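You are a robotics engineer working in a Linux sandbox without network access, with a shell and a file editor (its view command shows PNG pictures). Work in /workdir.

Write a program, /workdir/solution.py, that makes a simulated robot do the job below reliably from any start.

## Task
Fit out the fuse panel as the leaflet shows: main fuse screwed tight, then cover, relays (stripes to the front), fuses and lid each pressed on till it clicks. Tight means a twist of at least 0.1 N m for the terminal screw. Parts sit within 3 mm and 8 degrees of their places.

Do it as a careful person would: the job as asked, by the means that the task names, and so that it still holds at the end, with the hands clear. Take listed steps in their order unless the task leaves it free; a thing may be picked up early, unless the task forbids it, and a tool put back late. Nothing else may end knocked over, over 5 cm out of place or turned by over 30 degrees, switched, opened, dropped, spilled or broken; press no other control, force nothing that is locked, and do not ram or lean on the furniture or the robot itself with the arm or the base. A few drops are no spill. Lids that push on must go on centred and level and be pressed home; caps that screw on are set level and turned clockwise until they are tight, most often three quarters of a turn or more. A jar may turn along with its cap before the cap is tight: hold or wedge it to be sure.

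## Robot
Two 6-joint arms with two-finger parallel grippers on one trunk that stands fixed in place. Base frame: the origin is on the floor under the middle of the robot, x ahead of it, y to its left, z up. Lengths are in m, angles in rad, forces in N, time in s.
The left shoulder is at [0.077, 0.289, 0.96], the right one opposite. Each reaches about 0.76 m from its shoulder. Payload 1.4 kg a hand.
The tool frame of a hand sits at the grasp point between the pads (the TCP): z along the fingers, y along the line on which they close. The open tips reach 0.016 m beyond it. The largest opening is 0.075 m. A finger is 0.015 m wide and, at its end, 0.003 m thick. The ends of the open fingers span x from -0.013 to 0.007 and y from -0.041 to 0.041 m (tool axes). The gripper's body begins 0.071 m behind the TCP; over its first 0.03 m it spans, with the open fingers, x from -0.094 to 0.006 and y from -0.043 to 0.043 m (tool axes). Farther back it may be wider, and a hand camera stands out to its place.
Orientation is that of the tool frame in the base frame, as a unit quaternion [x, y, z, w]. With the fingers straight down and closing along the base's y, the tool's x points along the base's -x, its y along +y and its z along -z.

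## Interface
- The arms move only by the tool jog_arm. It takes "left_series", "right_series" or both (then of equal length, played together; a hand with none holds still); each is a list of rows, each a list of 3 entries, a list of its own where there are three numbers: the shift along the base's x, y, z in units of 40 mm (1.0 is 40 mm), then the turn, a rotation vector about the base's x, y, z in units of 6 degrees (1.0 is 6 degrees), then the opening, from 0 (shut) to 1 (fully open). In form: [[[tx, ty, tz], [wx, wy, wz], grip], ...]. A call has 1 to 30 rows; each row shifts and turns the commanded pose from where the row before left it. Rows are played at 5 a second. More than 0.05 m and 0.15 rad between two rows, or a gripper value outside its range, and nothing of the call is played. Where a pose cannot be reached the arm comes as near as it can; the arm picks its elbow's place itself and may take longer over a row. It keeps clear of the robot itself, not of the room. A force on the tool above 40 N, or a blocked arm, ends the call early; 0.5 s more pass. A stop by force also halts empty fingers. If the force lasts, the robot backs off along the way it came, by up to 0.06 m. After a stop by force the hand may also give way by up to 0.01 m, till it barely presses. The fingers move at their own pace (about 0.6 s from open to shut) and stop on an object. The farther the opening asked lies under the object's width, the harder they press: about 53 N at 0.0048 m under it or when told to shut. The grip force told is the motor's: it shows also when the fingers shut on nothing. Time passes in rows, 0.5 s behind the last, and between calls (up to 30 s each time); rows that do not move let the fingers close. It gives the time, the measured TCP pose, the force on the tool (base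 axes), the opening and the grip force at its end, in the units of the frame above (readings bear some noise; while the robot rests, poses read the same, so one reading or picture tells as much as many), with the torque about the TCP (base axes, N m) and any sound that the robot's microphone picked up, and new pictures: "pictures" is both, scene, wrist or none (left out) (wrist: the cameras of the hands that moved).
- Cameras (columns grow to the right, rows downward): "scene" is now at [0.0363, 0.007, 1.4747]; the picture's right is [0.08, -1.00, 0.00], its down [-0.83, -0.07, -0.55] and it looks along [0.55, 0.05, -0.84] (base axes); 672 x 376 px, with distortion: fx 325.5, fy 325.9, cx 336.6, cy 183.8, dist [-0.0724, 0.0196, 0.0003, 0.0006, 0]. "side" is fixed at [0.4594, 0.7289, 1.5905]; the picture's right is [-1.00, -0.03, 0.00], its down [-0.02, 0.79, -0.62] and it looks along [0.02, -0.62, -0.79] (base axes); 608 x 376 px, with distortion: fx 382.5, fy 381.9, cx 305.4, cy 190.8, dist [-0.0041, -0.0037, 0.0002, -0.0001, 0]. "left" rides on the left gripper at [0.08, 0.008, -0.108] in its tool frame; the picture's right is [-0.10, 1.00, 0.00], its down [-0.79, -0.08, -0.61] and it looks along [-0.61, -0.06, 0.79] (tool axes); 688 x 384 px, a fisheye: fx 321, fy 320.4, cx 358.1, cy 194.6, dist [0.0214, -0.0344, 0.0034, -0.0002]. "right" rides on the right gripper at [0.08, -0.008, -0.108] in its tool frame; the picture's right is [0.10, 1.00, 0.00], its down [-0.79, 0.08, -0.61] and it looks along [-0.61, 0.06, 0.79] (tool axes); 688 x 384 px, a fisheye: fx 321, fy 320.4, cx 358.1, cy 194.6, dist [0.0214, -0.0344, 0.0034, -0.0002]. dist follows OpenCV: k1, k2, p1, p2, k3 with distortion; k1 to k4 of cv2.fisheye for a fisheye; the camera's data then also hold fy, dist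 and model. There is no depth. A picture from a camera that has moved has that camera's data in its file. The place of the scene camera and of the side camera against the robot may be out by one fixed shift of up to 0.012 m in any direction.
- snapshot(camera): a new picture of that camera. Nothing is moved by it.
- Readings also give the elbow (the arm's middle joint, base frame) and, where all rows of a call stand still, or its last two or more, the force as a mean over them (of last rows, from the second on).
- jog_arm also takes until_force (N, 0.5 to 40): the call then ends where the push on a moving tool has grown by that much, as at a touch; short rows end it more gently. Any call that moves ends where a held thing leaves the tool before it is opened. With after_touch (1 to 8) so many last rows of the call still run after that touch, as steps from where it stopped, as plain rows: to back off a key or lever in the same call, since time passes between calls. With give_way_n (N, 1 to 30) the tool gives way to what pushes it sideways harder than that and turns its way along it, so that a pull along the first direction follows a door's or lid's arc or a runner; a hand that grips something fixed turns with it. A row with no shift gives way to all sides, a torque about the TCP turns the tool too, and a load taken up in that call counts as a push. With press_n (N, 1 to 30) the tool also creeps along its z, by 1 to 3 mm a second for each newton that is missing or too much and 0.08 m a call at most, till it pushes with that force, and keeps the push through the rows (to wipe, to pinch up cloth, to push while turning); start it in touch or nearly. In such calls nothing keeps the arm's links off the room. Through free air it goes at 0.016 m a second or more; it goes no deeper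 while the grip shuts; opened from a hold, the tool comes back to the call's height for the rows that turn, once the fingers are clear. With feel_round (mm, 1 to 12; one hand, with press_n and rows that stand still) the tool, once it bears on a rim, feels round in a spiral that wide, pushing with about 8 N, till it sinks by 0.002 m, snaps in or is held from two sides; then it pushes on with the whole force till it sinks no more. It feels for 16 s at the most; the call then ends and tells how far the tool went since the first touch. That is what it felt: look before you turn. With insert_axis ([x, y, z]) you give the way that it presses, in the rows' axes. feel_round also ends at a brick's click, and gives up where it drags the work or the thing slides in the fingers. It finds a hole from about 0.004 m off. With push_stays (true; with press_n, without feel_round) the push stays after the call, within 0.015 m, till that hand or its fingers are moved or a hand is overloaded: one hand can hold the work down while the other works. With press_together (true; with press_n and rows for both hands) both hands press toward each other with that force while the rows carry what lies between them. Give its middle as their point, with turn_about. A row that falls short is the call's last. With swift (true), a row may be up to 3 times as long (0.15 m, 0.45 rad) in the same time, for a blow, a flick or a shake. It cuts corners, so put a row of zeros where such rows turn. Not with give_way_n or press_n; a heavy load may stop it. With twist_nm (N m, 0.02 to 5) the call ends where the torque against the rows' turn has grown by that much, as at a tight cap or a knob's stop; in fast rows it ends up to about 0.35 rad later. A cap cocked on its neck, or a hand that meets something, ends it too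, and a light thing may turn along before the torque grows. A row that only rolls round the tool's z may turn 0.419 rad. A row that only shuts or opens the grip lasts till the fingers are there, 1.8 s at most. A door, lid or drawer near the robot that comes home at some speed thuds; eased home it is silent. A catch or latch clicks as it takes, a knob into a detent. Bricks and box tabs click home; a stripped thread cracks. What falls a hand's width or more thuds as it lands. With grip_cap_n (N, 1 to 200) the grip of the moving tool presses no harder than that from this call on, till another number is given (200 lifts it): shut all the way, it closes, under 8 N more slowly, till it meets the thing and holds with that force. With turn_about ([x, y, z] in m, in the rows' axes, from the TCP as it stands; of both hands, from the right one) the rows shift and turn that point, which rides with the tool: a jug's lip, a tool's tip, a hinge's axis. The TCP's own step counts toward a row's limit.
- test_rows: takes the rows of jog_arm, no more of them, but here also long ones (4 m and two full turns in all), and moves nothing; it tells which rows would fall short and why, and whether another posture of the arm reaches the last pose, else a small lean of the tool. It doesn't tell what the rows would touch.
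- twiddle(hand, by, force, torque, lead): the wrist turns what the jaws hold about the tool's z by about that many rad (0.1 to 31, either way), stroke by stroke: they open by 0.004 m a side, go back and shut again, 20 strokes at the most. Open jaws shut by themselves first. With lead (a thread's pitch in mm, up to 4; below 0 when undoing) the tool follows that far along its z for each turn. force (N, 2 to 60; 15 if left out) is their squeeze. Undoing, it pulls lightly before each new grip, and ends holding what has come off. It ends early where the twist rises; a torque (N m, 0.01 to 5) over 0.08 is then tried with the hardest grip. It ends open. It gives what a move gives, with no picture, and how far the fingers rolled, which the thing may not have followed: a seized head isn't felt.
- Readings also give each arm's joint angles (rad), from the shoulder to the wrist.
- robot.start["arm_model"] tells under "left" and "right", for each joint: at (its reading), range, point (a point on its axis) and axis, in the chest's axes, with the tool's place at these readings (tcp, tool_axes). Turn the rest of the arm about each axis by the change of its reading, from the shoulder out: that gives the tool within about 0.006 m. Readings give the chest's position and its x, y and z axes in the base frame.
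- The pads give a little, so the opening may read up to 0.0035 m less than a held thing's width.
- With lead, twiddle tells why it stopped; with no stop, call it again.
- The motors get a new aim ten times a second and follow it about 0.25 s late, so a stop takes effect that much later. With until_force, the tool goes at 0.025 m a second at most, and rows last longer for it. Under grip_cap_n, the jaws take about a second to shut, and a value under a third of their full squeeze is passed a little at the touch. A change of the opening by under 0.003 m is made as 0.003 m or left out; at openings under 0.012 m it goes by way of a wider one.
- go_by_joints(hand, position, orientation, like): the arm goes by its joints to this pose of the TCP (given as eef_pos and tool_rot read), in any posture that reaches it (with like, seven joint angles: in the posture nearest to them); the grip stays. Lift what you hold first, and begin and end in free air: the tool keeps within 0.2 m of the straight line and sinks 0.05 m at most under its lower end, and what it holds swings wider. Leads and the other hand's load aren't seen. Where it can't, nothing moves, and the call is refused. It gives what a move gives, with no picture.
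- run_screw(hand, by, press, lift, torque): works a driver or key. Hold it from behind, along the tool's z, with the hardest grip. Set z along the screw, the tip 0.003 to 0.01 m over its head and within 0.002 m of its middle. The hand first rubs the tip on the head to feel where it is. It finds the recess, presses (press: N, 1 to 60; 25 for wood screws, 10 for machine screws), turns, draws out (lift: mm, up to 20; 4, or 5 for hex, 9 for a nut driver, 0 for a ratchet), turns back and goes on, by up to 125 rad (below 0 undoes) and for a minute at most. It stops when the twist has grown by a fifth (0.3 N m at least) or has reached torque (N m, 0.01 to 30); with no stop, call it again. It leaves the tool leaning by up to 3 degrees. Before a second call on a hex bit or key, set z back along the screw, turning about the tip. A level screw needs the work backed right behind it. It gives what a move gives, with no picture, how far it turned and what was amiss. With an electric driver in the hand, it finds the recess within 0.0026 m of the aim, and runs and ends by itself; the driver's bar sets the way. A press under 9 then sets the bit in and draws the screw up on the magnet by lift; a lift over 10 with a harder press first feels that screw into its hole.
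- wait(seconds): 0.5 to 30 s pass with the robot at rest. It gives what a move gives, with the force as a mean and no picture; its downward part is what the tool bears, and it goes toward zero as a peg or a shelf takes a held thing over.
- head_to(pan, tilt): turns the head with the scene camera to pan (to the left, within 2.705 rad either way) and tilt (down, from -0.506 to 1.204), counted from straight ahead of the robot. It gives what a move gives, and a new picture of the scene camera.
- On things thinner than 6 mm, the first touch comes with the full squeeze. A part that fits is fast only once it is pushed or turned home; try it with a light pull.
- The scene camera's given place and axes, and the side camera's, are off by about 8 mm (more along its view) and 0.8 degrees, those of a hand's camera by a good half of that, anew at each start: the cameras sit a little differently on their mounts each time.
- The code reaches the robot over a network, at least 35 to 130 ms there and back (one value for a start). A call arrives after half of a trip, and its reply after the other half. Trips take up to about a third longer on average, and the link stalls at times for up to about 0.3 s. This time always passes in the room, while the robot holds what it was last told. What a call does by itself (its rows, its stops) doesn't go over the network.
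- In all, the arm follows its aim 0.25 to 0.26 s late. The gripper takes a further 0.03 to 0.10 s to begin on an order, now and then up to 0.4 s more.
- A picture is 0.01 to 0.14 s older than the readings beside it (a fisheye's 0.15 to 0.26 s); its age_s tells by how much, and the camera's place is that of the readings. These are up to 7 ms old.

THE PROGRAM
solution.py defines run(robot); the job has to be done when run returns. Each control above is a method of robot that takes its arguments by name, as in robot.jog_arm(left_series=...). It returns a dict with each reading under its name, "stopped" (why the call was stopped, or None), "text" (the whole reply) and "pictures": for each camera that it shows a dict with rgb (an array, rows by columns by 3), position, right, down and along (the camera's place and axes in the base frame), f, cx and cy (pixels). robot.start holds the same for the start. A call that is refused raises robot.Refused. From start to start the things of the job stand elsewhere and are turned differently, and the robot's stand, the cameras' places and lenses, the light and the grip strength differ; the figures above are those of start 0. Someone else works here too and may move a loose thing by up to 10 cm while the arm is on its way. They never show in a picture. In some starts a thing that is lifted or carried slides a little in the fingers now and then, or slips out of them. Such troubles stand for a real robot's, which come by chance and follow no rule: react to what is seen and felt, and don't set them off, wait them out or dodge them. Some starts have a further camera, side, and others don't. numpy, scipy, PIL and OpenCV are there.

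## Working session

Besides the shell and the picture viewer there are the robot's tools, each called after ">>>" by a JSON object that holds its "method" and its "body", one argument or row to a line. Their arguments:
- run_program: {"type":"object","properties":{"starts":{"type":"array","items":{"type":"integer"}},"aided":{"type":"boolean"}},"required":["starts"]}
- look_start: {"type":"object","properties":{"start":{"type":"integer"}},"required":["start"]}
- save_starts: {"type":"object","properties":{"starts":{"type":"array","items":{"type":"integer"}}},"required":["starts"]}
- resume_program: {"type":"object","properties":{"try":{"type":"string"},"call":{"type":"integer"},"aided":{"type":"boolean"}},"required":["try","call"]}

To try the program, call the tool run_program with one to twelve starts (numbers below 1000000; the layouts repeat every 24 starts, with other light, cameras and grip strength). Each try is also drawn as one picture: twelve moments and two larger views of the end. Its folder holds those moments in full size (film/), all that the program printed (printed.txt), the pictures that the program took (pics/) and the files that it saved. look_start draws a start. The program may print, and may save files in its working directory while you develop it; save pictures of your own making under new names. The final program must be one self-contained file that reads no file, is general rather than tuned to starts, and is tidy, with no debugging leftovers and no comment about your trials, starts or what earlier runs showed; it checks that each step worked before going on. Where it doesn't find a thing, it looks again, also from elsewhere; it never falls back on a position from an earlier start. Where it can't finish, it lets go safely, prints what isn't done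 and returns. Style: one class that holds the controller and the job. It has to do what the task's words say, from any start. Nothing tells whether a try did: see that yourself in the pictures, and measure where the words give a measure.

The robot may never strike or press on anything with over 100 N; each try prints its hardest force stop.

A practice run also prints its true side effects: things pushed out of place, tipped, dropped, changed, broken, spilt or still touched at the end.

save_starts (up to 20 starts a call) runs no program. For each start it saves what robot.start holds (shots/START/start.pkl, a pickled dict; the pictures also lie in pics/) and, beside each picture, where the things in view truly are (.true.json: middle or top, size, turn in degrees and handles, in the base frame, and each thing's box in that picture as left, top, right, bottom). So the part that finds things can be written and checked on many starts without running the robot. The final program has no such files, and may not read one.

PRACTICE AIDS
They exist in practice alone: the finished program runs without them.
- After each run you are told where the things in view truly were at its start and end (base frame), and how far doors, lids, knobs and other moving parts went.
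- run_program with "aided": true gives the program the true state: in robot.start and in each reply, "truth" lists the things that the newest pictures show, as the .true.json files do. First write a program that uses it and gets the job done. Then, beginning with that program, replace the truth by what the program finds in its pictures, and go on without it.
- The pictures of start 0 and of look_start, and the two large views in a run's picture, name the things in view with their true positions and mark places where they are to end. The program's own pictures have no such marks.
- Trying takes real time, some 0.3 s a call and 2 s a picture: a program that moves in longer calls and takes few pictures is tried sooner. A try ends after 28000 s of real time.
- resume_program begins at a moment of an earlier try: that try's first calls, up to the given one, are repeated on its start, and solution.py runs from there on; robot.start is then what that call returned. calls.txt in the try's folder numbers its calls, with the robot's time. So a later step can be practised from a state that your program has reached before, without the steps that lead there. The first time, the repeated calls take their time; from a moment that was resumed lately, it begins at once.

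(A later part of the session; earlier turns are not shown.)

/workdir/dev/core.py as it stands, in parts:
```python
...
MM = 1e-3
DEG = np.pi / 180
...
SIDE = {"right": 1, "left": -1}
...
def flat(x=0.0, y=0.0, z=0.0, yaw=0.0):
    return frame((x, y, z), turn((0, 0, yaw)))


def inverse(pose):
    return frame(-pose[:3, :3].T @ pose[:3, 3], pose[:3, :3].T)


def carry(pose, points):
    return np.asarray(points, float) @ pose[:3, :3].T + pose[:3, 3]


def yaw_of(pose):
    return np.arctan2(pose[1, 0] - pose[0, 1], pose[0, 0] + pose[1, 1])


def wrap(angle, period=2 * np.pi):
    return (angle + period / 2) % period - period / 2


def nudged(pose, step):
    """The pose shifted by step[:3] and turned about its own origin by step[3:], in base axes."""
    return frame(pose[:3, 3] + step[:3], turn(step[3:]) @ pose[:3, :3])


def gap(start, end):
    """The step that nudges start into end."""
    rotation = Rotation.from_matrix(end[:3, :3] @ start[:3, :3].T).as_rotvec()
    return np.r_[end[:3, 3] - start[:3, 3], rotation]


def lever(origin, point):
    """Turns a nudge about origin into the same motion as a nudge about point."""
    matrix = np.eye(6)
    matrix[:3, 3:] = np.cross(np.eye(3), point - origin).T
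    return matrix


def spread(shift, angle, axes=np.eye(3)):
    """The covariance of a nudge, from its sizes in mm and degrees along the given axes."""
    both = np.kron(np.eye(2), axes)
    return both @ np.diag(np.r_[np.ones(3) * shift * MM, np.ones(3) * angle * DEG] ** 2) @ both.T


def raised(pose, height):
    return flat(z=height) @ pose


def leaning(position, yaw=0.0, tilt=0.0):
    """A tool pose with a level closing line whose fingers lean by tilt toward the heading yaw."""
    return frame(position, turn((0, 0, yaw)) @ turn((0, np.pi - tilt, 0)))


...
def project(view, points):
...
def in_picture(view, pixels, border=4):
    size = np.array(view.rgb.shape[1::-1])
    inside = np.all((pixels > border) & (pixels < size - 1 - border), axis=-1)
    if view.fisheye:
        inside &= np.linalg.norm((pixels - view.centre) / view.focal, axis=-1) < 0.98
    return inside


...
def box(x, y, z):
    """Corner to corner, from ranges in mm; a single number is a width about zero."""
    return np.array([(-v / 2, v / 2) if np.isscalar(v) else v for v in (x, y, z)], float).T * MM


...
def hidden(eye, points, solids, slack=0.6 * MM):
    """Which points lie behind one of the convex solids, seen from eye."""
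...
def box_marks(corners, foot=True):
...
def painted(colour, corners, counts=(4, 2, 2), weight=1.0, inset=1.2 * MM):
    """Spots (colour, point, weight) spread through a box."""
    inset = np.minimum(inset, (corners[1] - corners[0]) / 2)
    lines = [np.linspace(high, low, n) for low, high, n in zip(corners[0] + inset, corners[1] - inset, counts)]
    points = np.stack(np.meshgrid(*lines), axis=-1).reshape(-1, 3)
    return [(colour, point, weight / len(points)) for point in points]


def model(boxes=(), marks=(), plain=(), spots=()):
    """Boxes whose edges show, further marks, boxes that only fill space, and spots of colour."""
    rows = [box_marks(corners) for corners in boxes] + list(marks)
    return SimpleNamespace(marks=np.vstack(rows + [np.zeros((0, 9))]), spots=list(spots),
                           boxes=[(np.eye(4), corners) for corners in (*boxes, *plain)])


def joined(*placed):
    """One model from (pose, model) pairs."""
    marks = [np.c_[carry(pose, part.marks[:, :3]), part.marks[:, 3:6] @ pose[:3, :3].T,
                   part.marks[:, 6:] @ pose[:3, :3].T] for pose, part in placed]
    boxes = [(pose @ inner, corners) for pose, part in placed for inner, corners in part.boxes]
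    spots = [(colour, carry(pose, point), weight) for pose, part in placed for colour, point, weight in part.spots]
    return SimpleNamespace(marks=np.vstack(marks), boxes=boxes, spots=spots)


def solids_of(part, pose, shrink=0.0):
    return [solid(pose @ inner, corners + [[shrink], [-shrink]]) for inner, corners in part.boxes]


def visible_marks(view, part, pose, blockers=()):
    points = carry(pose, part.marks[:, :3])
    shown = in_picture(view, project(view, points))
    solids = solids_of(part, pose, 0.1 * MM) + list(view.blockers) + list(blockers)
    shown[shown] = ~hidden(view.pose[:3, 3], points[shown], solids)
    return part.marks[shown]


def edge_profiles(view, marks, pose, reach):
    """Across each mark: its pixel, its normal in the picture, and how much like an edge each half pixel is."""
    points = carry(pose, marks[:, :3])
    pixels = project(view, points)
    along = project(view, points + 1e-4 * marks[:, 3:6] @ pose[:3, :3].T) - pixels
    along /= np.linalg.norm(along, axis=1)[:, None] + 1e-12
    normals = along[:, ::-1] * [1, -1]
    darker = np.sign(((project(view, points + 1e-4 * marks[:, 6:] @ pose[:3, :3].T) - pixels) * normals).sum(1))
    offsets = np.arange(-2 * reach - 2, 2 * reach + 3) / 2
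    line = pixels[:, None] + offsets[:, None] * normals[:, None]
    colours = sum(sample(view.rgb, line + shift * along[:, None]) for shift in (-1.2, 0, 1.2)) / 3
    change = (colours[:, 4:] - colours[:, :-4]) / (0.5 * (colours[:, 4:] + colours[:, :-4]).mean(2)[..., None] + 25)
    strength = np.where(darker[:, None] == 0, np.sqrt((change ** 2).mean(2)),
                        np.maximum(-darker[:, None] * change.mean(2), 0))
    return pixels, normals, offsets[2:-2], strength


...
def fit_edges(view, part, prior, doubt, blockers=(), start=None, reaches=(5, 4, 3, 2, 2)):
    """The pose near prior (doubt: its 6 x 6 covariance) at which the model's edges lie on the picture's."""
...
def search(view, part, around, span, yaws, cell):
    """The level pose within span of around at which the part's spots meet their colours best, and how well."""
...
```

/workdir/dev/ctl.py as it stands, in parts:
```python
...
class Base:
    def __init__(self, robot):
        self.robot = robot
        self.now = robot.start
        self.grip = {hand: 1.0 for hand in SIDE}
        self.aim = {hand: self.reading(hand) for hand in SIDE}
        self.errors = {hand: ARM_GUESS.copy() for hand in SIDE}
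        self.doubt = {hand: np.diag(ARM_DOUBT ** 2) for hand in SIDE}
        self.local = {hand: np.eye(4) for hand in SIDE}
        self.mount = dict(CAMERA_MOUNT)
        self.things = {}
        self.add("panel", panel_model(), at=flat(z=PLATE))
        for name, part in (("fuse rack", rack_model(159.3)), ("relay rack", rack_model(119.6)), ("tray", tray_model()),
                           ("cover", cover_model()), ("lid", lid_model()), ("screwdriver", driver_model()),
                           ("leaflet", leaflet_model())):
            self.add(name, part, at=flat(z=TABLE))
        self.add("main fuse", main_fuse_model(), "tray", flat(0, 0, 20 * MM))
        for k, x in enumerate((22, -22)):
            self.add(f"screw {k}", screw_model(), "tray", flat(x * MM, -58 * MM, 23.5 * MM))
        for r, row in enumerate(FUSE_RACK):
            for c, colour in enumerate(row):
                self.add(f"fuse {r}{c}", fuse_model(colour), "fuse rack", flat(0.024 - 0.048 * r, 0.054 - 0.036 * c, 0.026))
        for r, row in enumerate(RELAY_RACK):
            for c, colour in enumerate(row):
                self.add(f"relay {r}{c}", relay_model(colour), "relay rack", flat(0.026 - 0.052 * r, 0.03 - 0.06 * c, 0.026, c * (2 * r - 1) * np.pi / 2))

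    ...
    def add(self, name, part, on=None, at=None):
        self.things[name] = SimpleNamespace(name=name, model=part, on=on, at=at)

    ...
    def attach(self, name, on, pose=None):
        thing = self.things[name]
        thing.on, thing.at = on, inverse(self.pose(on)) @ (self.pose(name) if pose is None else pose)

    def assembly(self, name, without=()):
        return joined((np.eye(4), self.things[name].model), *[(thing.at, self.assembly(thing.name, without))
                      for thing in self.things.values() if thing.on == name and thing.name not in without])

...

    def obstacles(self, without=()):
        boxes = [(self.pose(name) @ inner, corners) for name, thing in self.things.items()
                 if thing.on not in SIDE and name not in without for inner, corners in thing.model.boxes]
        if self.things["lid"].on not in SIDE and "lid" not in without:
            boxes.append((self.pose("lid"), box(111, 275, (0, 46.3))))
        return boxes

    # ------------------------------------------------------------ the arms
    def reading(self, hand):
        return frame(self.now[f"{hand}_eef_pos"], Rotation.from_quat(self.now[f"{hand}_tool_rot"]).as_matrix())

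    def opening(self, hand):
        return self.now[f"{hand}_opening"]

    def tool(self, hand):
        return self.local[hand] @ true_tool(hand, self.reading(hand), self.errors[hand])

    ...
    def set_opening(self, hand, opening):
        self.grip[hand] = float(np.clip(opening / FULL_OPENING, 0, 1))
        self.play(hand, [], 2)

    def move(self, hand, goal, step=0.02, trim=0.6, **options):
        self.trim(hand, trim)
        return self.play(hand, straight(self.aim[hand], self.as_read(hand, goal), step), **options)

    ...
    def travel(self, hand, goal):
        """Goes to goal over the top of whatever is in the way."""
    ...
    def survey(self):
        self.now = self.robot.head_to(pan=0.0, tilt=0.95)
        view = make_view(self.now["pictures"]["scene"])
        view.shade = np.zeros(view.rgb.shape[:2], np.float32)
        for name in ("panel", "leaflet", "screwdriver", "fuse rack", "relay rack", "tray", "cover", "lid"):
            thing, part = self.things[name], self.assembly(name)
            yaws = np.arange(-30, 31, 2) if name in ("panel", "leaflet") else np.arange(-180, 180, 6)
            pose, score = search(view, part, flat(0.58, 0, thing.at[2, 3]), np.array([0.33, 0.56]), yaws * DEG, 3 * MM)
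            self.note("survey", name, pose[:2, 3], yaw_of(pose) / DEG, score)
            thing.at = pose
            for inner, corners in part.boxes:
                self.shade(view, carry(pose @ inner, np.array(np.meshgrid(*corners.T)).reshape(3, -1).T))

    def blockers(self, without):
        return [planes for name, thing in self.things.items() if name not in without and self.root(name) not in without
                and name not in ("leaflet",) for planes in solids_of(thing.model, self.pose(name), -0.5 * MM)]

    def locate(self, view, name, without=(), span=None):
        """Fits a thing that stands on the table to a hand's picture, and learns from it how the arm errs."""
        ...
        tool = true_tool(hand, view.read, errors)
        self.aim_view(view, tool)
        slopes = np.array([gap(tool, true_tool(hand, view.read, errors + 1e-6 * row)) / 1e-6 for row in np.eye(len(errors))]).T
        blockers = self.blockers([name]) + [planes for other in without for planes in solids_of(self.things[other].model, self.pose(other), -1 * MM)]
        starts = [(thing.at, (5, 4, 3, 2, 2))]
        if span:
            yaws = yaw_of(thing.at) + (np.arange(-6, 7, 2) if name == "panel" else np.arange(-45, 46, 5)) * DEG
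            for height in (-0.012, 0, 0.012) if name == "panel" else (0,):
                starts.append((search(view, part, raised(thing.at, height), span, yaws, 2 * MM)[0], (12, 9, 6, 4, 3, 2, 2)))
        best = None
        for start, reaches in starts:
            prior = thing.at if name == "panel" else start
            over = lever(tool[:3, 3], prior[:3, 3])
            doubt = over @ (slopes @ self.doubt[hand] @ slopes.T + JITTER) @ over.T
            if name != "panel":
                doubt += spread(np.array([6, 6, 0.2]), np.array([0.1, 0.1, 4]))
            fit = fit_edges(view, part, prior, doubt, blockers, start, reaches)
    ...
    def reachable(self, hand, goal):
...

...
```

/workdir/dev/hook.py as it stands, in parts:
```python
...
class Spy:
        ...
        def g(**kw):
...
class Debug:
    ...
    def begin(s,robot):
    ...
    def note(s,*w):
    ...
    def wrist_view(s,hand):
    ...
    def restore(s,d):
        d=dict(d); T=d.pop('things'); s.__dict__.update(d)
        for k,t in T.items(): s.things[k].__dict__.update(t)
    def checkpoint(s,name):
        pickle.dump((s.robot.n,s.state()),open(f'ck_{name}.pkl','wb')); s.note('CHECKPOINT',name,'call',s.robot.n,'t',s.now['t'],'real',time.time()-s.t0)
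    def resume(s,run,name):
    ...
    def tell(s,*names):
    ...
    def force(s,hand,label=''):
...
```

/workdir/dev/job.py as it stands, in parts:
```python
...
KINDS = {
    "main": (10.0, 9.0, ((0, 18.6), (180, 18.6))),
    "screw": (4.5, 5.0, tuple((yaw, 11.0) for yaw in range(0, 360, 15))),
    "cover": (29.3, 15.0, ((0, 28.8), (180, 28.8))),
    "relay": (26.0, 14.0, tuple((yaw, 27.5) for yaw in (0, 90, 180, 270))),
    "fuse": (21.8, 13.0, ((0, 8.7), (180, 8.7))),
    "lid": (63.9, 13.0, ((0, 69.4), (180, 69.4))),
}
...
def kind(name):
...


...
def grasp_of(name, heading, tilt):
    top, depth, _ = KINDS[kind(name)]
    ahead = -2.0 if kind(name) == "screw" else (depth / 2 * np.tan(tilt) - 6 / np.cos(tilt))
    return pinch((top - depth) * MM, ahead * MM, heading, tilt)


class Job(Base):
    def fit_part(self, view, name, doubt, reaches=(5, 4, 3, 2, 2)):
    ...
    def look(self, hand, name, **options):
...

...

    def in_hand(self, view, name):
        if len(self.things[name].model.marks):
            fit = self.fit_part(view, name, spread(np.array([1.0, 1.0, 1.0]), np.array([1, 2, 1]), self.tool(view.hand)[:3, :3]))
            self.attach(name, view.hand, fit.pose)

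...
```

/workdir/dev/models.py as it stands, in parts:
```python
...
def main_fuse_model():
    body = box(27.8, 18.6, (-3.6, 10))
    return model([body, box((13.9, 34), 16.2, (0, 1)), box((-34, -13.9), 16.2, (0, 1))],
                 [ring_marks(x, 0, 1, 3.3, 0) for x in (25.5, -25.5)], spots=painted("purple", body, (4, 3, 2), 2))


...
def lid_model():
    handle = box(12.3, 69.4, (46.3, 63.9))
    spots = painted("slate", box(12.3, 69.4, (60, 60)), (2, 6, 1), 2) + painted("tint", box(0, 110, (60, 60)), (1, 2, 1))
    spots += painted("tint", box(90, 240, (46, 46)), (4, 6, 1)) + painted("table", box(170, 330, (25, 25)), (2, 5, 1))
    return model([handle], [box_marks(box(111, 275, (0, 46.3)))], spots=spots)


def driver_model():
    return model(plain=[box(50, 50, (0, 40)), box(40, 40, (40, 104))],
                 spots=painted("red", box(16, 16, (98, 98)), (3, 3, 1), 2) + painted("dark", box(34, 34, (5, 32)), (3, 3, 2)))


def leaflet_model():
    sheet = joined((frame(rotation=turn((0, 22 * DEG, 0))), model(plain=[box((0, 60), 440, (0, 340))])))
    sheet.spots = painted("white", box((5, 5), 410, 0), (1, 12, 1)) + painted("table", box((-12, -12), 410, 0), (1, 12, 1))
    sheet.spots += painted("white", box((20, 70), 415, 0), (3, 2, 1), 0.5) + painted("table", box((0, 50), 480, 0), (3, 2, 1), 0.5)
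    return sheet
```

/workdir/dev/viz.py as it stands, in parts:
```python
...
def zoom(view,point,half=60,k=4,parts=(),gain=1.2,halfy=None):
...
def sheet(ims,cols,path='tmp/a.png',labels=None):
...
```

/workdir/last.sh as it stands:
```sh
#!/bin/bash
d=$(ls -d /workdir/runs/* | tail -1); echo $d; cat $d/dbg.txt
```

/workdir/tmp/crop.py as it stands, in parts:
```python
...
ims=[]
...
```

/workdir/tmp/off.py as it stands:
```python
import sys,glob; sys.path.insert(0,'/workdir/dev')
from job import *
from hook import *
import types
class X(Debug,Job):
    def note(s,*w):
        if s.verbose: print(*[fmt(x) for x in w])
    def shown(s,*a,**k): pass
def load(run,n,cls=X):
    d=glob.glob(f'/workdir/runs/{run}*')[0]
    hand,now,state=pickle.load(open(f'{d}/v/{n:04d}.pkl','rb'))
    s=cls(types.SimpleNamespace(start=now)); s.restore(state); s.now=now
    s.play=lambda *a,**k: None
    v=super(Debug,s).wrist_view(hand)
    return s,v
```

```bash
cd /workdir/dev; python - <<'E'
import re
c=open('core.py').read()
old=c[c.index('def model(boxes=()'):c.index('def solids_of')]
new='''def round_marks(profile, power):
    """Marks all over a body whose section is a rounded square; profile holds rows of height and width in mm."""
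    heights = np.arange(profile[0][0], profile[-1][0], 1.5)
    angles = np.arange(90) * np.pi / 45
    section = np.c_[np.cos(angles), np.sin(angles)]
    section /= np.linalg.norm(section, power, axis=1)[:, None]
    across = np.interp(heights, *np.transpose(profile))[:, None, None] / 2 * section
    points = np.dstack([across, np.repeat(heights[:, None], len(angles), 1)]) * MM
    up, around = np.gradient(points, axis=0), np.roll(points, -1, 1) - np.roll(points, 1, 1)
    return np.dstack([points, *(v / np.linalg.norm(v, axis=2)[..., None] for v in (up, np.cross(up, around), around))])


def model(boxes=(), marks=(), plain=(), spots=(), shell=(), contour=np.zeros((0, 9))):
    """Boxes whose edges show, further marks, boxes that only hide things, spots of colour,
    boxes that only fill space, and marks that show only where they lie on the outline."""
    rows = [box_marks(corners) for corners in boxes] + list(marks)
    return SimpleNamespace(marks=np.vstack(rows + [np.zeros((0, 9))]), contour=contour, spots=list(spots),
                           boxes=[(np.eye(4), corners) for corners in (*boxes, *plain)],
                           bulk=[(np.eye(4), corners) for corners in (*boxes, *plain, *shell)])


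def joined(*placed):
    """One model from (pose, model) pairs."""
    whole = model(spots=[(colour, carry(pose, point), weight) for pose, part in placed for colour, point, weight in part.spots])
    for pose, part in placed:
        for key in ("marks", "contour"):
            rows = (getattr(part, key).reshape(-1, 3) @ pose[:3, :3].T).reshape(-1, 9) + np.r_[pose[:3, 3], np.zeros(6)]
            setattr(whole, key, np.vstack([getattr(whole, key), rows]))
        for key in ("boxes", "bulk"):
            getattr(whole, key).extend((pose @ inner, corners) for inner, corners in getattr(part, key))
    return whole


'''
c=c.replace(old,new)
old=c[c.index('def visible_marks'):c.index('def edge_profiles')]
new='''def visible_marks(view, part, pose, blockers=()):
    rays = part.contour[:, :3] - carry(inverse(pose), view.pose[:3, 3])
    grazing = np.abs((rays * part.contour[:, 6:]).sum(1)) < 0.035 * np.linalg.norm(rays, axis=1)
    marks = np.vstack([part.marks, part.contour[grazing]])
    points = carry(pose, marks[:, :3])
    shown = in_picture(view, project(view, points))
    solids = solids_of(part, pose, 0.1 * MM) + list(view.blockers) + list(blockers)
    shown[shown] = ~hidden(view.pose[:3, 3], points[shown], solids)
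    return marks[shown]


'''
c=c.replace(old,new)
c=c.replace("for inner, corners in part.boxes\n                     for _, point","for inner, corners in part.bulk\n                     for _, point")
open('core.py','w').write(c)
m=open('models.py').read()
old=m[m.index('def driver_model'):m.index('def leaflet_model')]
new='''def stand_model():
    return model([box(49.6, 49.6, (0, 37.8))], spots=painted("dark", box(36, 36, (5, 36)), (3, 3, 2)))


def driver_model():
    handle = round_marks(((41, 23), (44, 27.5), (46.5, 27.5), (50, 24.3), (54, 24.8), (58, 27.4), (63, 30.8), (68, 31.9),
                          (74, 32.5), (86.5, 33), (89, 31.4), (92, 25.2), (94.5, 13)), 2.7)
    seam = np.c_[handle[30, ::2, :3], handle[30, ::2, 9:], np.tile((0, 0, -1), (45, 1))]
    shaft = round_marks(((8, 6), (38, 6)), 2)
    return model(marks=[seam], plain=[box(24, 24, (56, 91)), box(31, 14, (64, 89)), box(14, 31, (64, 89)), box(18, 18, (41, 56))],
                 shell=[box(33, 33, (41, 95)), box(4, 4, (0, 41))], contour=np.vstack([*handle, *shaft])[:, :9],
                 spots=painted("red", box(16, 16, (92, 92)), (3, 3, 1), 2))


'''
m=m.replace(old,new).replace("[box_marks(box(111, 275, (0, 46.3)))], spots=spots)","[box_marks(box(111, 275, (0, 46.3)))], spots=spots, shell=[box(111, 275, (0, 46.3))])")
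m=m.replace('''    body = box(27.8, 18.6, (-3.6, 10))''','''    body = box(27.8, 18.6, (-3.8, 10.5))''')
open('models.py','w').write(m)
t=open('ctl.py').read()
t=t.replace('("screwdriver", driver_model()),','("stand", stand_model()),')
t=t.replace('''        self.add("main fuse"''','''        self.add("driver", driver_model(), "stand", flat(0, 0, 6.5 * MM))
        self.add("main fuse"''')
old=t[t.index('    def obstacles'):t.index('    # ------------------------------------------------------------ the arms')]
new='''    def obstacles(self, without=()):
        return [(self.pose(name) @ inner, corners) for name, thing in self.things.items()
                if thing.on not in SIDE and name not in without for inner, corners in thing.model.bulk]

'''
t=t.replace(old,new).replace('"leaflet", "screwdriver",','"leaflet", "stand",')
open('ctl.py','w').write(t)
h=open('hook.py').read()
h=h.replace("for k,t in T.items(): s.things[k].__dict__.update(t)","for k,t in T.items():\n            if k=='screwdriver': k='stand'; t=dict(t,name=k)\n            s.things[k].__dict__.update(t)")
open('hook.py','w').write(h)
E
cd ../tmp; cat > t33.py <<'E'
from off import *
import os
ims=[]
fs=sorted(f for f in os.listdir(glob.glob('../runs/019*')[0]+'/v') if f.endswith('pkl'))
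s,v=load('019',int(fs[4][:4]))
print(s.locate(v,'stand',without=[],span=0.05), s.pose('stand')[:3,3],yaw_of(s.pose('stand'))/DEG)
s,v=load('019',int(fs[4][:4]))
print(s.locate(v,'stand',without=['driver'],span=0.05), s.pose('stand')[:3,3],yaw_of(s.pose('stand'))/DEG)
S=s.pose('stand')
for f in [fs[4]]+fs[:4]:
    s2,v=load('019',int(f[:4])); s2.things['stand'].at=S; s2.errors=s.errors; s2.doubt=s.doubt; s2.things['driver'].at=s.things['driver'].at
    s2.locate(v,'stand')
    D=s2.pose('driver'); part=s2.things['driver'].model
    doubt=lever(D[:3,3]+(0,0,.02),D[:3,3]); doubt=doubt@spread(np.array([1,1,.5]),np.array([2,2,20]))@doubt.T
    fits=[fit_edges(v,part,D@flat(yaw=y*DEG),doubt,s2.blockers(['driver'])+solids_of(s2.things['stand'].model,S)) for y in (-30,0,30)]
    for fit in fits: g=gap(np.eye(4),inverse(S)@fit.pose); print('  ',fit.match,fit.count,g[:3]*1e3,g[3:]/DEG)
    fit=max(fits,key=lambda f:f.match)
    if f==fs[4]: s.attach('driver','stand',fit.pose)
    ims.append(zoom(v,S[:3,3]+(0,0,.06),60,2.5,[(part,fit.pose),(s2.things['stand'].model,s2.pose('stand'))],halfy=80,gain=1.8))
sheet(ims,5,'a.png')
E
python t33.py
```

```text
locate stand 0.48 154 [-7.76 10.79  0.20] [ 0.01  0.04 -7.96]
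False [ 0.38 -0.40  0.74] -180.0
locate stand 0.45 61 [-17.07  12.15   0.45] [ 0.02 -0.02 -7.98]
False [ 0.38 -0.40  0.74] -180.0
locate stand 0.11 35 [-0.08  1.08 -0.02] [-0.00  0.01  1.88]
   0.10465116279069768 18 [0.02 0.04 6.49] [  1.84   0.82 -33.09]
   0.13580246913580246 22 [-0.00  0.26  6.47] [2.49 0.97 3.81]
   0.25280898876404495 45 [-0.28 -0.03  6.47] [ 0.57  1.22 18.61]
locate stand 0.15 28 [ 1.45 -1.23  0.09] [-0.01 -0.01  3.23]
   0.1736111111111111 25 [-0.75  0.19  6.50] [ 1.96  2.09 -2.59]
   0.18181818181818182 22 [-0.26  0.03  6.48] [-0.67  1.25 13.93]
   0.037383177570093455 4 [-0.39 -0.01  6.42] [ 0.62  2.60 57.59]
locate stand 0.0941 8 [-1.04 -1.06 -0.10] [-0.01 -0.00  0.20]
   0.11009174311926606 12 [-0.15  0.00  6.51] [  0.74   0.75 -14.48]
   0.09090909090909091 9 [-0.19  0.04  6.43] [ 0.77  1.30 24.21]
   0.0707070707070707 7 [-0.24  0.02  6.50] [ 0.72  0.38 46.39]
locate stand 0.16 24 [-1.01  3.20 -0.11] [ 0.01 -0.01 -0.14]
   0.14285714285714285 15 [-0.43  0.05  6.40] [ 1.26  1.68 -0.03]
   0.15789473684210525 18 [-0.62 -0.13  6.43] [ 1.50  1.87 10.56]
   0.13861386138613863 14 [-0.34 -0.07  6.48] [ 1.16  0.42 62.91]
locate stand 0.11 16 [ 3.11 -0.71 -0.76] [0.04 0.05 0.09]
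   0.09444444444444444 17 [-0.13 -0.03  6.61] [ 0.06  0.49 -5.98]
   0.17647058823529413 18 [-0.35  0.19  6.55] [ 1.02  0.82 16.94]
   0.09473684210526316 9 [-0.13 -0.03  6.49] [ 0.91  0.25 44.86]
```

View /workdir/tmp/a.png

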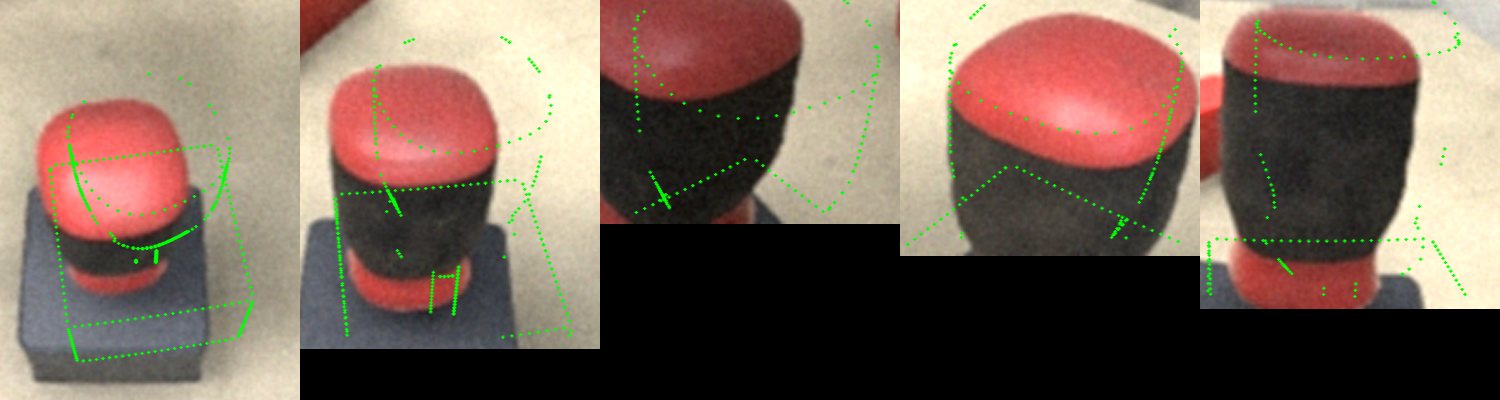

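```bash
cd /workdir/dev; python - <<'E'
c=open('core.py').read()
c=c.replace('''    rays = part.contour[:, :3] - carry(inverse(pose), view.pose[:3, 3])
    grazing = np.abs((rays * part.contour[:, 6:]).sum(1)) < 0.035 * np.linalg.norm(rays, axis=1)
    marks = np.vstack([part.marks, part.contour[grazing]])
''','''    rings = part.contour.reshape(-1, ROUND, 9)
    facing = ((rings[..., :3] - carry(inverse(pose), view.pose[:3, 3])) * rings[..., 6:]).sum(2) > 0
    marks = np.vstack([part.marks, rings[facing != np.roll(facing, 1, 1)] * np.repeat([1, 1, 0], 3)])
''')
c=c.replace("angles = np.arange(90) * np.pi / 45","angles = np.arange(ROUND) * 2 * np.pi / ROUND")
c=c.replace('def round_marks(','ROUND = 90\n\n\ndef round_marks(')
open('core.py','w').write(c)
m=open('models.py').read()
m=m.replace("plain=[box(24, 24, (56, 91)), box(31, 14, (64, 89)), box(14, 31, (64, 89)), box(18, 18, (41, 56))]","plain=[box(24.5, 24.5, (62, 91)), box(31, 14, (64, 89)), box(14, 31, (64, 89)), box(18.5, 18.5, (41, 62))]")
open('models.py','w').write(m)
E
cd ../tmp; sed -i '/without=\[.driver.\],span/d' t33.py; python - <<'E'
L=open('t33.py').read().split('\n')
i=[k for k,l in enumerate(L) if l.startswith("s,v=load")][1]; del L[i]
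open('t33.py','w').write('\n'.join(L))
E
python t33.py
```

```text
locate stand 0.48 103 [-7.60 10.74  0.01] [ 0.09  0.04 -7.80]
False [ 0.38 -0.40  0.74] -180.0
locate stand 0.16 35 [-0.07  1.13 -0.00] [-0.01  0.01  1.90]
   0.17567567567567569 13 [-0.02  0.11  6.51] [  1.57   0.12 -31.48]
   0.08235294117647059 7 [0.16 0.08 6.53] [-0.35 -1.15  5.92]
   0.14084507042253522 10 [0.04 0.06 6.50] [-0.24 -0.03 44.63]
locate stand 0.17 30 [ 0.77 -1.35  0.08] [-0.01 -0.00  3.50]
   0.13253012048192772 11 [-0.20  0.17  6.45] [  1.88   2.31 -60.46]
   0.12195121951219512 10 [-0.05  0.07  6.48] [  1.71   0.58 -30.54]
   0.12048192771084337 10 [-0.11  0.17  6.46] [ 1.86  0.61 -5.47]
locate stand 0.17 14 [0.31 0.04 0.14] [ 0.01 -0.03  0.19]
   0.1 7 [-0.06 -0.08  6.47] [  0.50  -0.18 -56.13]
   0.18421052631578946 14 [-0.02  0.18  6.51] [  1.69  -0.09 -39.87]
   0.1 8 [0.07 0.13 6.53] [ 1.76 -0.51 -1.05]
locate stand 0.21 21 [-1.59  0.72  0.21] [-0.01 -0.03  0.58]
   0.21794871794871795 17 [-0.40  0.17  6.44] [  1.24   2.35 -60.11]
   0.225 18 [-0.27  0.03  6.46] [  1.12   1.68 -28.59]
   0.2962962962962963 24 [-0.52 -0.05  6.46] [1.41 1.74 7.06]
locate stand 0.15 21 [ 1.29  0.17 -1.33] [ 0.04  0.08 -1.43]
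   0.16326530612244897 16 [-0.22  0.35  6.35] [  1.21   1.72 -58.43]
   0.1650485436893204 17 [-0.09  0.13  6.44] [  2.01   0.40 -30.80]
   0.1326530612244898 13 [-0.18 -0.31  6.33] [  1.39   0.52 -14.86]
```

View /workdir/tmp/a.png

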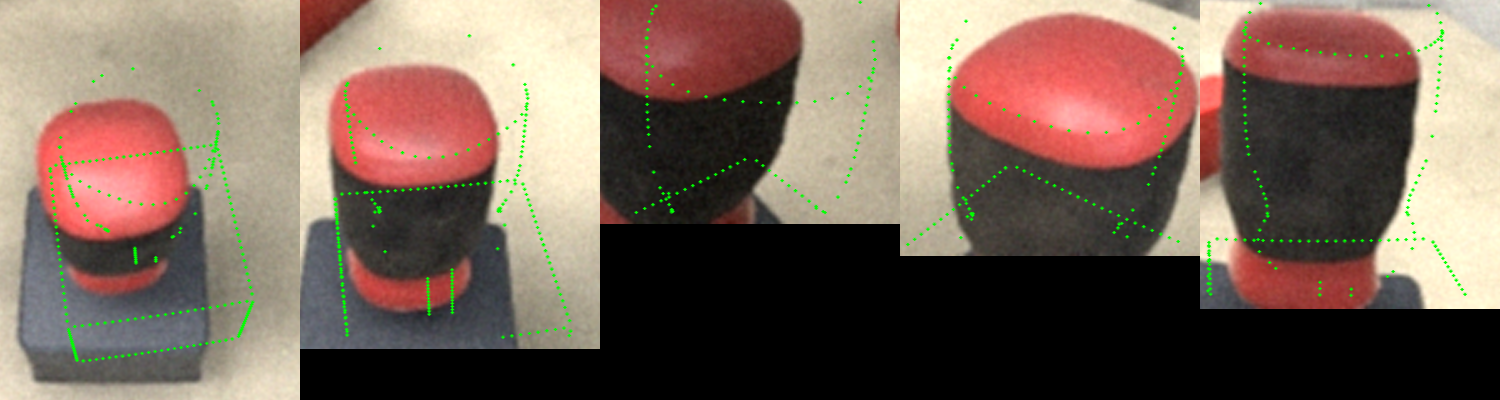

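```bash
cd /workdir/dev; python - <<'E'
t=open('ctl.py').read()
t=t.replace("starts.append((search(view, part, raised(thing.at, height)","starts.append((search(view, self.assembly(name), raised(thing.at, height)")
open('ctl.py','w').write(t)
E
cd ../tmp; sed -i "s/without=\[\],span/without=['driver'],span/; s/s2.locate(v,'stand')/s2.locate(v,'stand',without=['driver'] if f==fs[4] else [])/" t33.py; python t33.py
```

```text
locate stand 0.61 81 [-8.65 11.06  0.07] [ 0.07  0.04 -8.22]
True [ 0.38 -0.39  0.74] 171.78278147239612
locate stand 0.66 86 [-0.02  0.01  0.21] [ 0.03  0.01 -0.19]
   0.4411764705882353 30 [0.19 0.41 6.51] [  0.90  -1.13 -37.48]
   0.5256410256410257 41 [ 0.07 -0.06  6.51] [-0.49 -0.96  5.23]
   0.34285714285714286 24 [ 0.27 -0.02  6.52] [-0.18 -1.70 35.95]
locate stand 0.64 78 [-1.42  0.23 -1.98] [ 0.01  0.13 -0.12]
   0.3764705882352941 32 [0.23 0.62 6.49] [-0.84 -1.36 -7.44]
   0.4819277108433735 40 [0.49 0.33 6.49] [-1.43 -0.80 10.13]
   0.3780487804878049 31 [1.00 0.37 6.48] [-0.40 -1.67 34.88]
locate stand 0.82 79 [ 1.54  1.52 -0.32] [ 0.19 -0.04 -1.21]
   0.7777777777777778 63 [-1.06 -1.52  6.49] [-0.74 -1.06  5.92]
   0.8625 69 [-1.47 -1.08  6.35] [-0.40 -0.87 10.63]
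   0.7560975609756098 62 [-1.56 -1.29  6.44] [-0.84 -0.86 20.34]
locate stand 0.75 48 [ 0.66 -2.20  0.03] [ 0.04 -0.02  2.00]
   0.6153846153846154 40 [-0.61  1.80  6.30] [-0.51 -1.56 -5.97]
   0.8153846153846154 53 [-0.99  1.61  6.66] [-0.73 -0.68 10.21]
   0.8 52 [-0.87  1.65  6.69] [-0.70 -0.75 10.76]
locate stand 0.72 81 [ 3.04 -2.52 -3.30] [0.10 0.13 0.69]
   0.8181818181818182 72 [-4.03  2.37  6.41] [-0.41 -1.05  3.05]
   0.7752808988764045 69 [-4.22  2.30  6.41] [-0.44 -0.94  4.66]
   0.75 66 [-4.12  2.19  6.32] [-0.50 -1.08  7.13]
```

View /workdir/tmp/a.png

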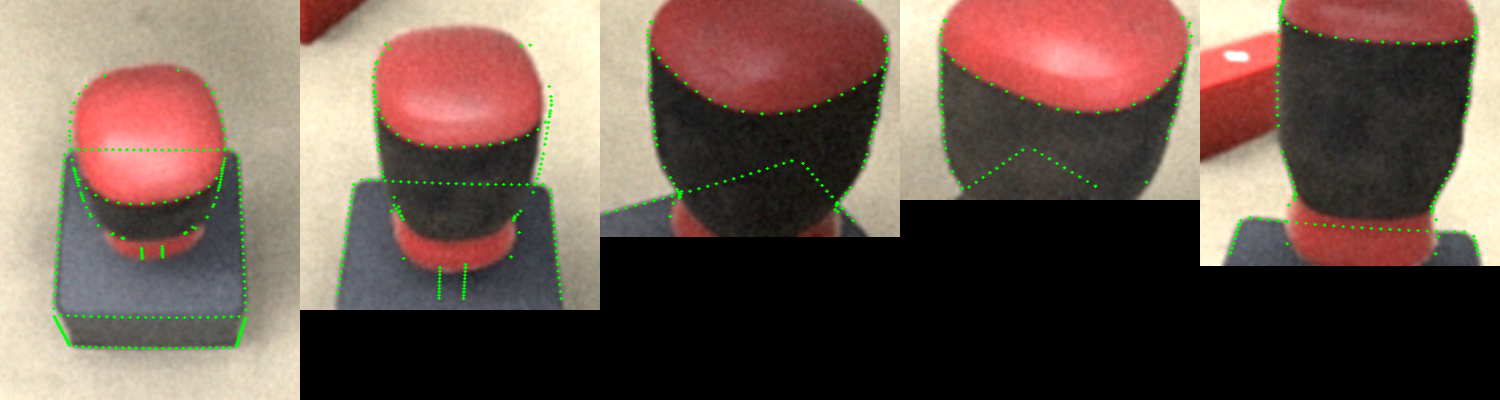

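```bash
cd /workdir/dev; python - <<'E'
t=open('job.py').read()
t=t.replace('''    "lid": (63.9''','''    "driver": (95.0, 35.0, tuple((yaw, 33.0) for yaw in (0, 90, 180, 270))),
    "lid": (63.9''')
t=t.replace('''    top, depth, _ = KINDS[kind(name)]
    ahead''','''    top, depth, _ = KINDS[kind(name)]
    if name == "driver":
        return leaning((0, 0, 73 * MM), heading, tilt)
    ahead''')
t=t.replace('''    def in_hand(self''','''    def take_hold(self, name, plan):
        """The pads have centred and squared the thing; along them it sits as it was met."""
        off = gap(np.eye(4), inverse(self.pose(name) @ plan.grasp) @ self.tool(plan.hand))
        self.note("hold", name, off[:3] / MM, off[3:] / DEG)
        self.things[name].on = plan.hand
        self.things[name].at = inverse(plan.grasp @ nudged(np.eye(4), off * (1, 0, 1, 0, 1, 0)))

    def fit_driver(self, view):
        stand, best = self.pose("stand"), None
        over = lever(carry(stand, (0, 0, 0.025)), self.pose("driver")[:3, 3])
        doubt = over @ spread(np.array([1.5, 1.5, 1.0]), np.array([1.5, 1.5, 20])) @ over.T
        start = self.things["driver"].at
        for yaw in (0, 30, -30):
            self.things["driver"].at = start @ flat(yaw=yaw * DEG)
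            fit = self.fit_part(view, "driver", doubt)
            best = fit if best is None or fit.match > best.match else best
        self.attach("driver", "stand", best.pose)

    def in_hand(self''')
open('job.py','w').write(t)
E
cd ..; cat > solution.py <<'E'
import sys; sys.path.insert(0,'/workdir/dev')
from job import *
from hook import *
class X(Debug,Job): pass
def run(robot):
    s=X(robot); s.begin(robot); s.resume('019_start16','driver_seen')
    try:
        h='right'; P=s.pose('panel'); name='driver'; tilt=45*DEG
        s.locate(s.wrist_view(h),'stand',without=['driver'],span=0.05)
        s.travel(h,leaning(s.pose('stand')[:3,3]+(-0.005,0,0.125),-8*DEG,20*DEG))
        v=s.look(h,'stand',without=['driver']); s.fit_driver(v)
        D=s.pose(name); heading=wrap(-15*DEG-yaw_of(D)+np.pi/4,np.pi/2)*0+np.round((-15*DEG-yaw_of(D))/(np.pi/2))*np.pi/2
        plan=SimpleNamespace(hand=h,grasp=grasp_of(name,heading,tilt),opening=0.05)
        s.set_opening(h,0.055)
        s.travel(h,raised(D@plan.grasp,0.04))
        v=s.look(h,'stand'); s.fit_driver(v)
        s.move(h,raised(s.pose(name)@plan.grasp,0.008)); v=s.look(h,'stand')
        s.move(h,s.pose(name)@plan.grasp,5*MM); v=s.look(h,'stand')
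        s.take_hold(name,plan); at=s.things[name].at
        s.set_opening(h,0); s.force(h,'shut'); s.home=s.reading(h)
        v=s.wrist_view(h); s.fit_part(v,name,spread(1.0,1.0)); s.tell('driver')
        s.move(h,raised(s.tool(h),0.05),8*MM); s.force(h,'lifted')
        v=s.wrist_view(h); s.fit_part(v,name,spread(1.0,1.0)); s.tell('driver')
        s.heading=heading
        s.checkpoint('driver_held')
        axis=P@flat(0.0254,-0.113,0.0253)
        for yaw in (-20,25,70):
            G=axis@flat(0,0,0.008,yaw*DEG-heading)@inverse(at); s.note(s.reachable(h,G))
            s.travel(h,G); v=s.look(h,'panel'); s.fit_part(v,name,spread(1.0,1.0)); s.tell('driver','screw'); s.note('tip',(inverse(axis)@s.pose(name))[:3,3]/MM)
        s.move(h,raised(G,-0.005),5*MM); v=s.look(h,'panel'); s.note('tip',(inverse(axis)@s.pose(name))[:3,3]/MM)
        s.checkpoint('driver_over')
    except Exception: s.note(traceback.format_exc()); raise
E
```

```text
(no output)
```

>>> {"method": "resume_program", "body": {
  "try": "019_start16",
  "call": 101,
  "aided": true
}}

```text
start 16: the program ran to its end; ended at 185 s after 22 calls; force stops 0; side effects: fuse driver is still touched; picture: runs/020_start16/film.png
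truly, at the start (base frame, m): main fuse middle [0.581, -0.187, 0.763], turned -81.0 degrees; green fuse middle [0.44, 0.332, 0.771], turned -91.0 degrees; yellow fuse middle [0.393, 0.369, 0.771], turned -91.0 degrees; red fuse middle [0.391, 0.261, 0.771], turned -91.0 degrees; orange fuse middle [0.439, 0.296, 0.771], turned -91.0 degrees; blue fuse middle [0.392, 0.333, 0.771], turned -91.0 degrees; orange fuse middle [0.441, 0.368, 0.771], turned -91.0 degrees; yellow fuse middle [0.439, 0.26, 0.771], turned -91.0 degrees; green fuse middle [0.391, 0.297, 0.771], turned -91.0 degrees; blue relay middle [0.372, -0.259, 0.773], turned -172.0 degrees; white relay middle [0.312, -0.206, 0.773], turned -82.0 degrees; white relay middle [0.363, -0.199, 0.773], turned -82.0 degrees; brown relay middle [0.32, -0.266, 0.773], turned 8.0 degrees; terminal screw middle [0.611, -0.241, 0.76], turned -81.0 degrees; terminal cover middle [0.571, -0.374, 0.755], turned 52.0 degrees; fuse panel lid middle [0.555, 0.327, 0.772], turned -95.0 degrees
truly, at the end (base frame, m): main fuse middle [0.465, -0.103, 0.787], turned -90.0 degrees; green fuse middle [0.44, 0.332, 0.771], turned -91.0 degrees; yellow fuse middle [0.393, 0.369, 0.771], turned -91.0 degrees; red fuse middle [0.391, 0.261, 0.771], turned -91.0 degrees; orange fuse middle [0.439, 0.296, 0.771], turned -91.0 degrees; blue fuse middle [0.392, 0.333, 0.771], turned -91.0 degrees; orange fuse middle [0.441, 0.368, 0.771], turned -91.0 degrees; yellow fuse middle [0.439, 0.26, 0.771], turned -91.0 degrees; green fuse middle [0.391, 0.297, 0.771], turned -91.0 degrees; blue relay middle [0.372, -0.259, 0.773], turned -172.0 degrees; white relay middle [0.312, -0.206, 0.773], turned -82.0 degrees; white relay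 middle [0.363, -0.199, 0.773], turned -82.0 degrees; brown relay middle [0.32, -0.266, 0.773], turned 8.0 degrees; terminal screw middle [0.49, -0.103, 0.787], turned -133.0 degrees; terminal cover middle [0.571, -0.374, 0.755], turned 52.0 degrees; fuse panel lid middle [0.555, 0.327, 0.772], turned -95.0 degrees
```

```bash
cd /workdir; ./last.sh
```

```text
/workdir/runs/020_start16
[102] locate stand 0.62 83 [-8.19 10.80  0.04] [ 0.08  0.07 -8.60]
[102] travel room 20.44 lift 0
[104] locate stand 0.74 99 [-0.02  0.87 -1.33] [ 0.04 -0.02  0.30]
[104] fit driver 0.47 41 [-1.99 -0.14 -0.42] [-0.74  0.08 10.28]
[104] fit driver 0.49 39 [-0.89  0.58 -0.02] [ -0.41  -0.17 -17.41]
[104] fit driver 0.42 35 [-2.01  0.31  0.10] [ 0.02  0.07 24.34]
[105] travel room 24.85 lift 0.0300
[107] locate stand 0.60 105 [ 1.84  0.06 -3.28] [ 0.12  0.17 -0.22]
[107] fit driver 0.81 79 [-0.49 -0.74 -1.14] [-0.64 -0.98  2.05]
[107] fit driver 0.81 78 [-0.87 -0.49 -1.11] [ -0.93  -0.70 -25.34]
[107] fit driver 0.75 71 [ 0.01 -0.85 -1.15] [-0.38 -1.14 30.79]
[109] locate stand 0.66 159 [ 1.12 -0.56  0.07] [-0.36 -0.01  1.20]
[111] locate stand 0.63 163 [ 0.02 -0.12  0.61] [-0.28 -0.01  0.55]
[111] hold driver [ 0.41 -0.14  0.44] [ 0.37 -0.02  0.26]
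[112] shut t 167.10 tip [ -49.39 -405.68   36.26] F [-0.21  0.08 -0.04] M [-0.06  0.00  0.02] open 30.00 52.90
[113] fit driver 0.58 35 [ 0.51 -0.54  0.34] [ 0.19  0.31 -0.05]
[114] lifted t 170.00 tip [ -50.65 -405.33   84.00] F [-0.80 -0.60 -1.60] M [-0.03  0.00  0.01] open 30.00 53.00
[115] fit driver 0.65 59 [ 0.49 -0.47  0.34] [-0.03  0.28 -0.05]
[115] CHECKPOINT driver_held call 115 t 170.70 real 61.79
[115] 0.88
[115] travel room 26.08 lift 0.0300
[117] locate panel 0.73 60 [ 0.12 -1.63 -0.06] [-0.13 -0.02 -0.07]
[117] fit driver 0.79 71 [ 0.37 -0.50  0.24] [-0.09  0.15 -0.04]
[117]    truth terminal screw [0.568, -0.248, 0.76] yaw -81.00 tilt 0 [0.752, 0.768]
[117]    truth terminal screw [0.49, -0.103, 0.787] yaw -133.00 tilt 0 [0.779, 0.795]
[117] tip [-1.23  0.15  7.85]
[117] 1.11
[117] travel room 30.52 lift 0.0300
[119] locate panel 0.83 283 [-1.38 -0.25 -0.42] [0.07 0.12 0.06]
[119] fit driver 0.77 69 [ 0.00 -0.57  0.21] [-0.17  0.02  0.04]
[119]    truth terminal screw [0.568, -0.248, 0.76] yaw -81.00 tilt 0 [0.752, 0.768]
[119]    truth terminal screw [0.49, -0.103, 0.787] yaw -133.00 tilt 0 [0.779, 0.795]
[119] tip [ 0.28 -2.50  7.47]
[119] 0.86
[119] travel room 30.40 lift 0.0300
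[121] locate panel 0.71 315 [-1.53  1.64  1.47] [0.24 0.10 0.07]
[121] fit driver 0.81 73 [ 0.08 -0.53  0.24] [-0.09  0.14 -0.01]
[121]    truth terminal screw [0.49, -0.103, 0.787] yaw -133.00 tilt 0 [0.779, 0.795]
[121] tip [ 1.80 -1.64  6.92]
[123] locate panel 0.65 292 [-2.13  2.19  1.10] [0.15 0.11 0.10]
[123] tip [ 2.35 -1.12  2.65]
[123] CHECKPOINT driver_over call 123 t 185.20 real 123.34
```

```bash
cd /workdir; python tmp/crop.py 020 111 115 117 119 121 123 --box 330,100,1030,768 --cols 3 --k 0.75
```

```text
(no output)
```

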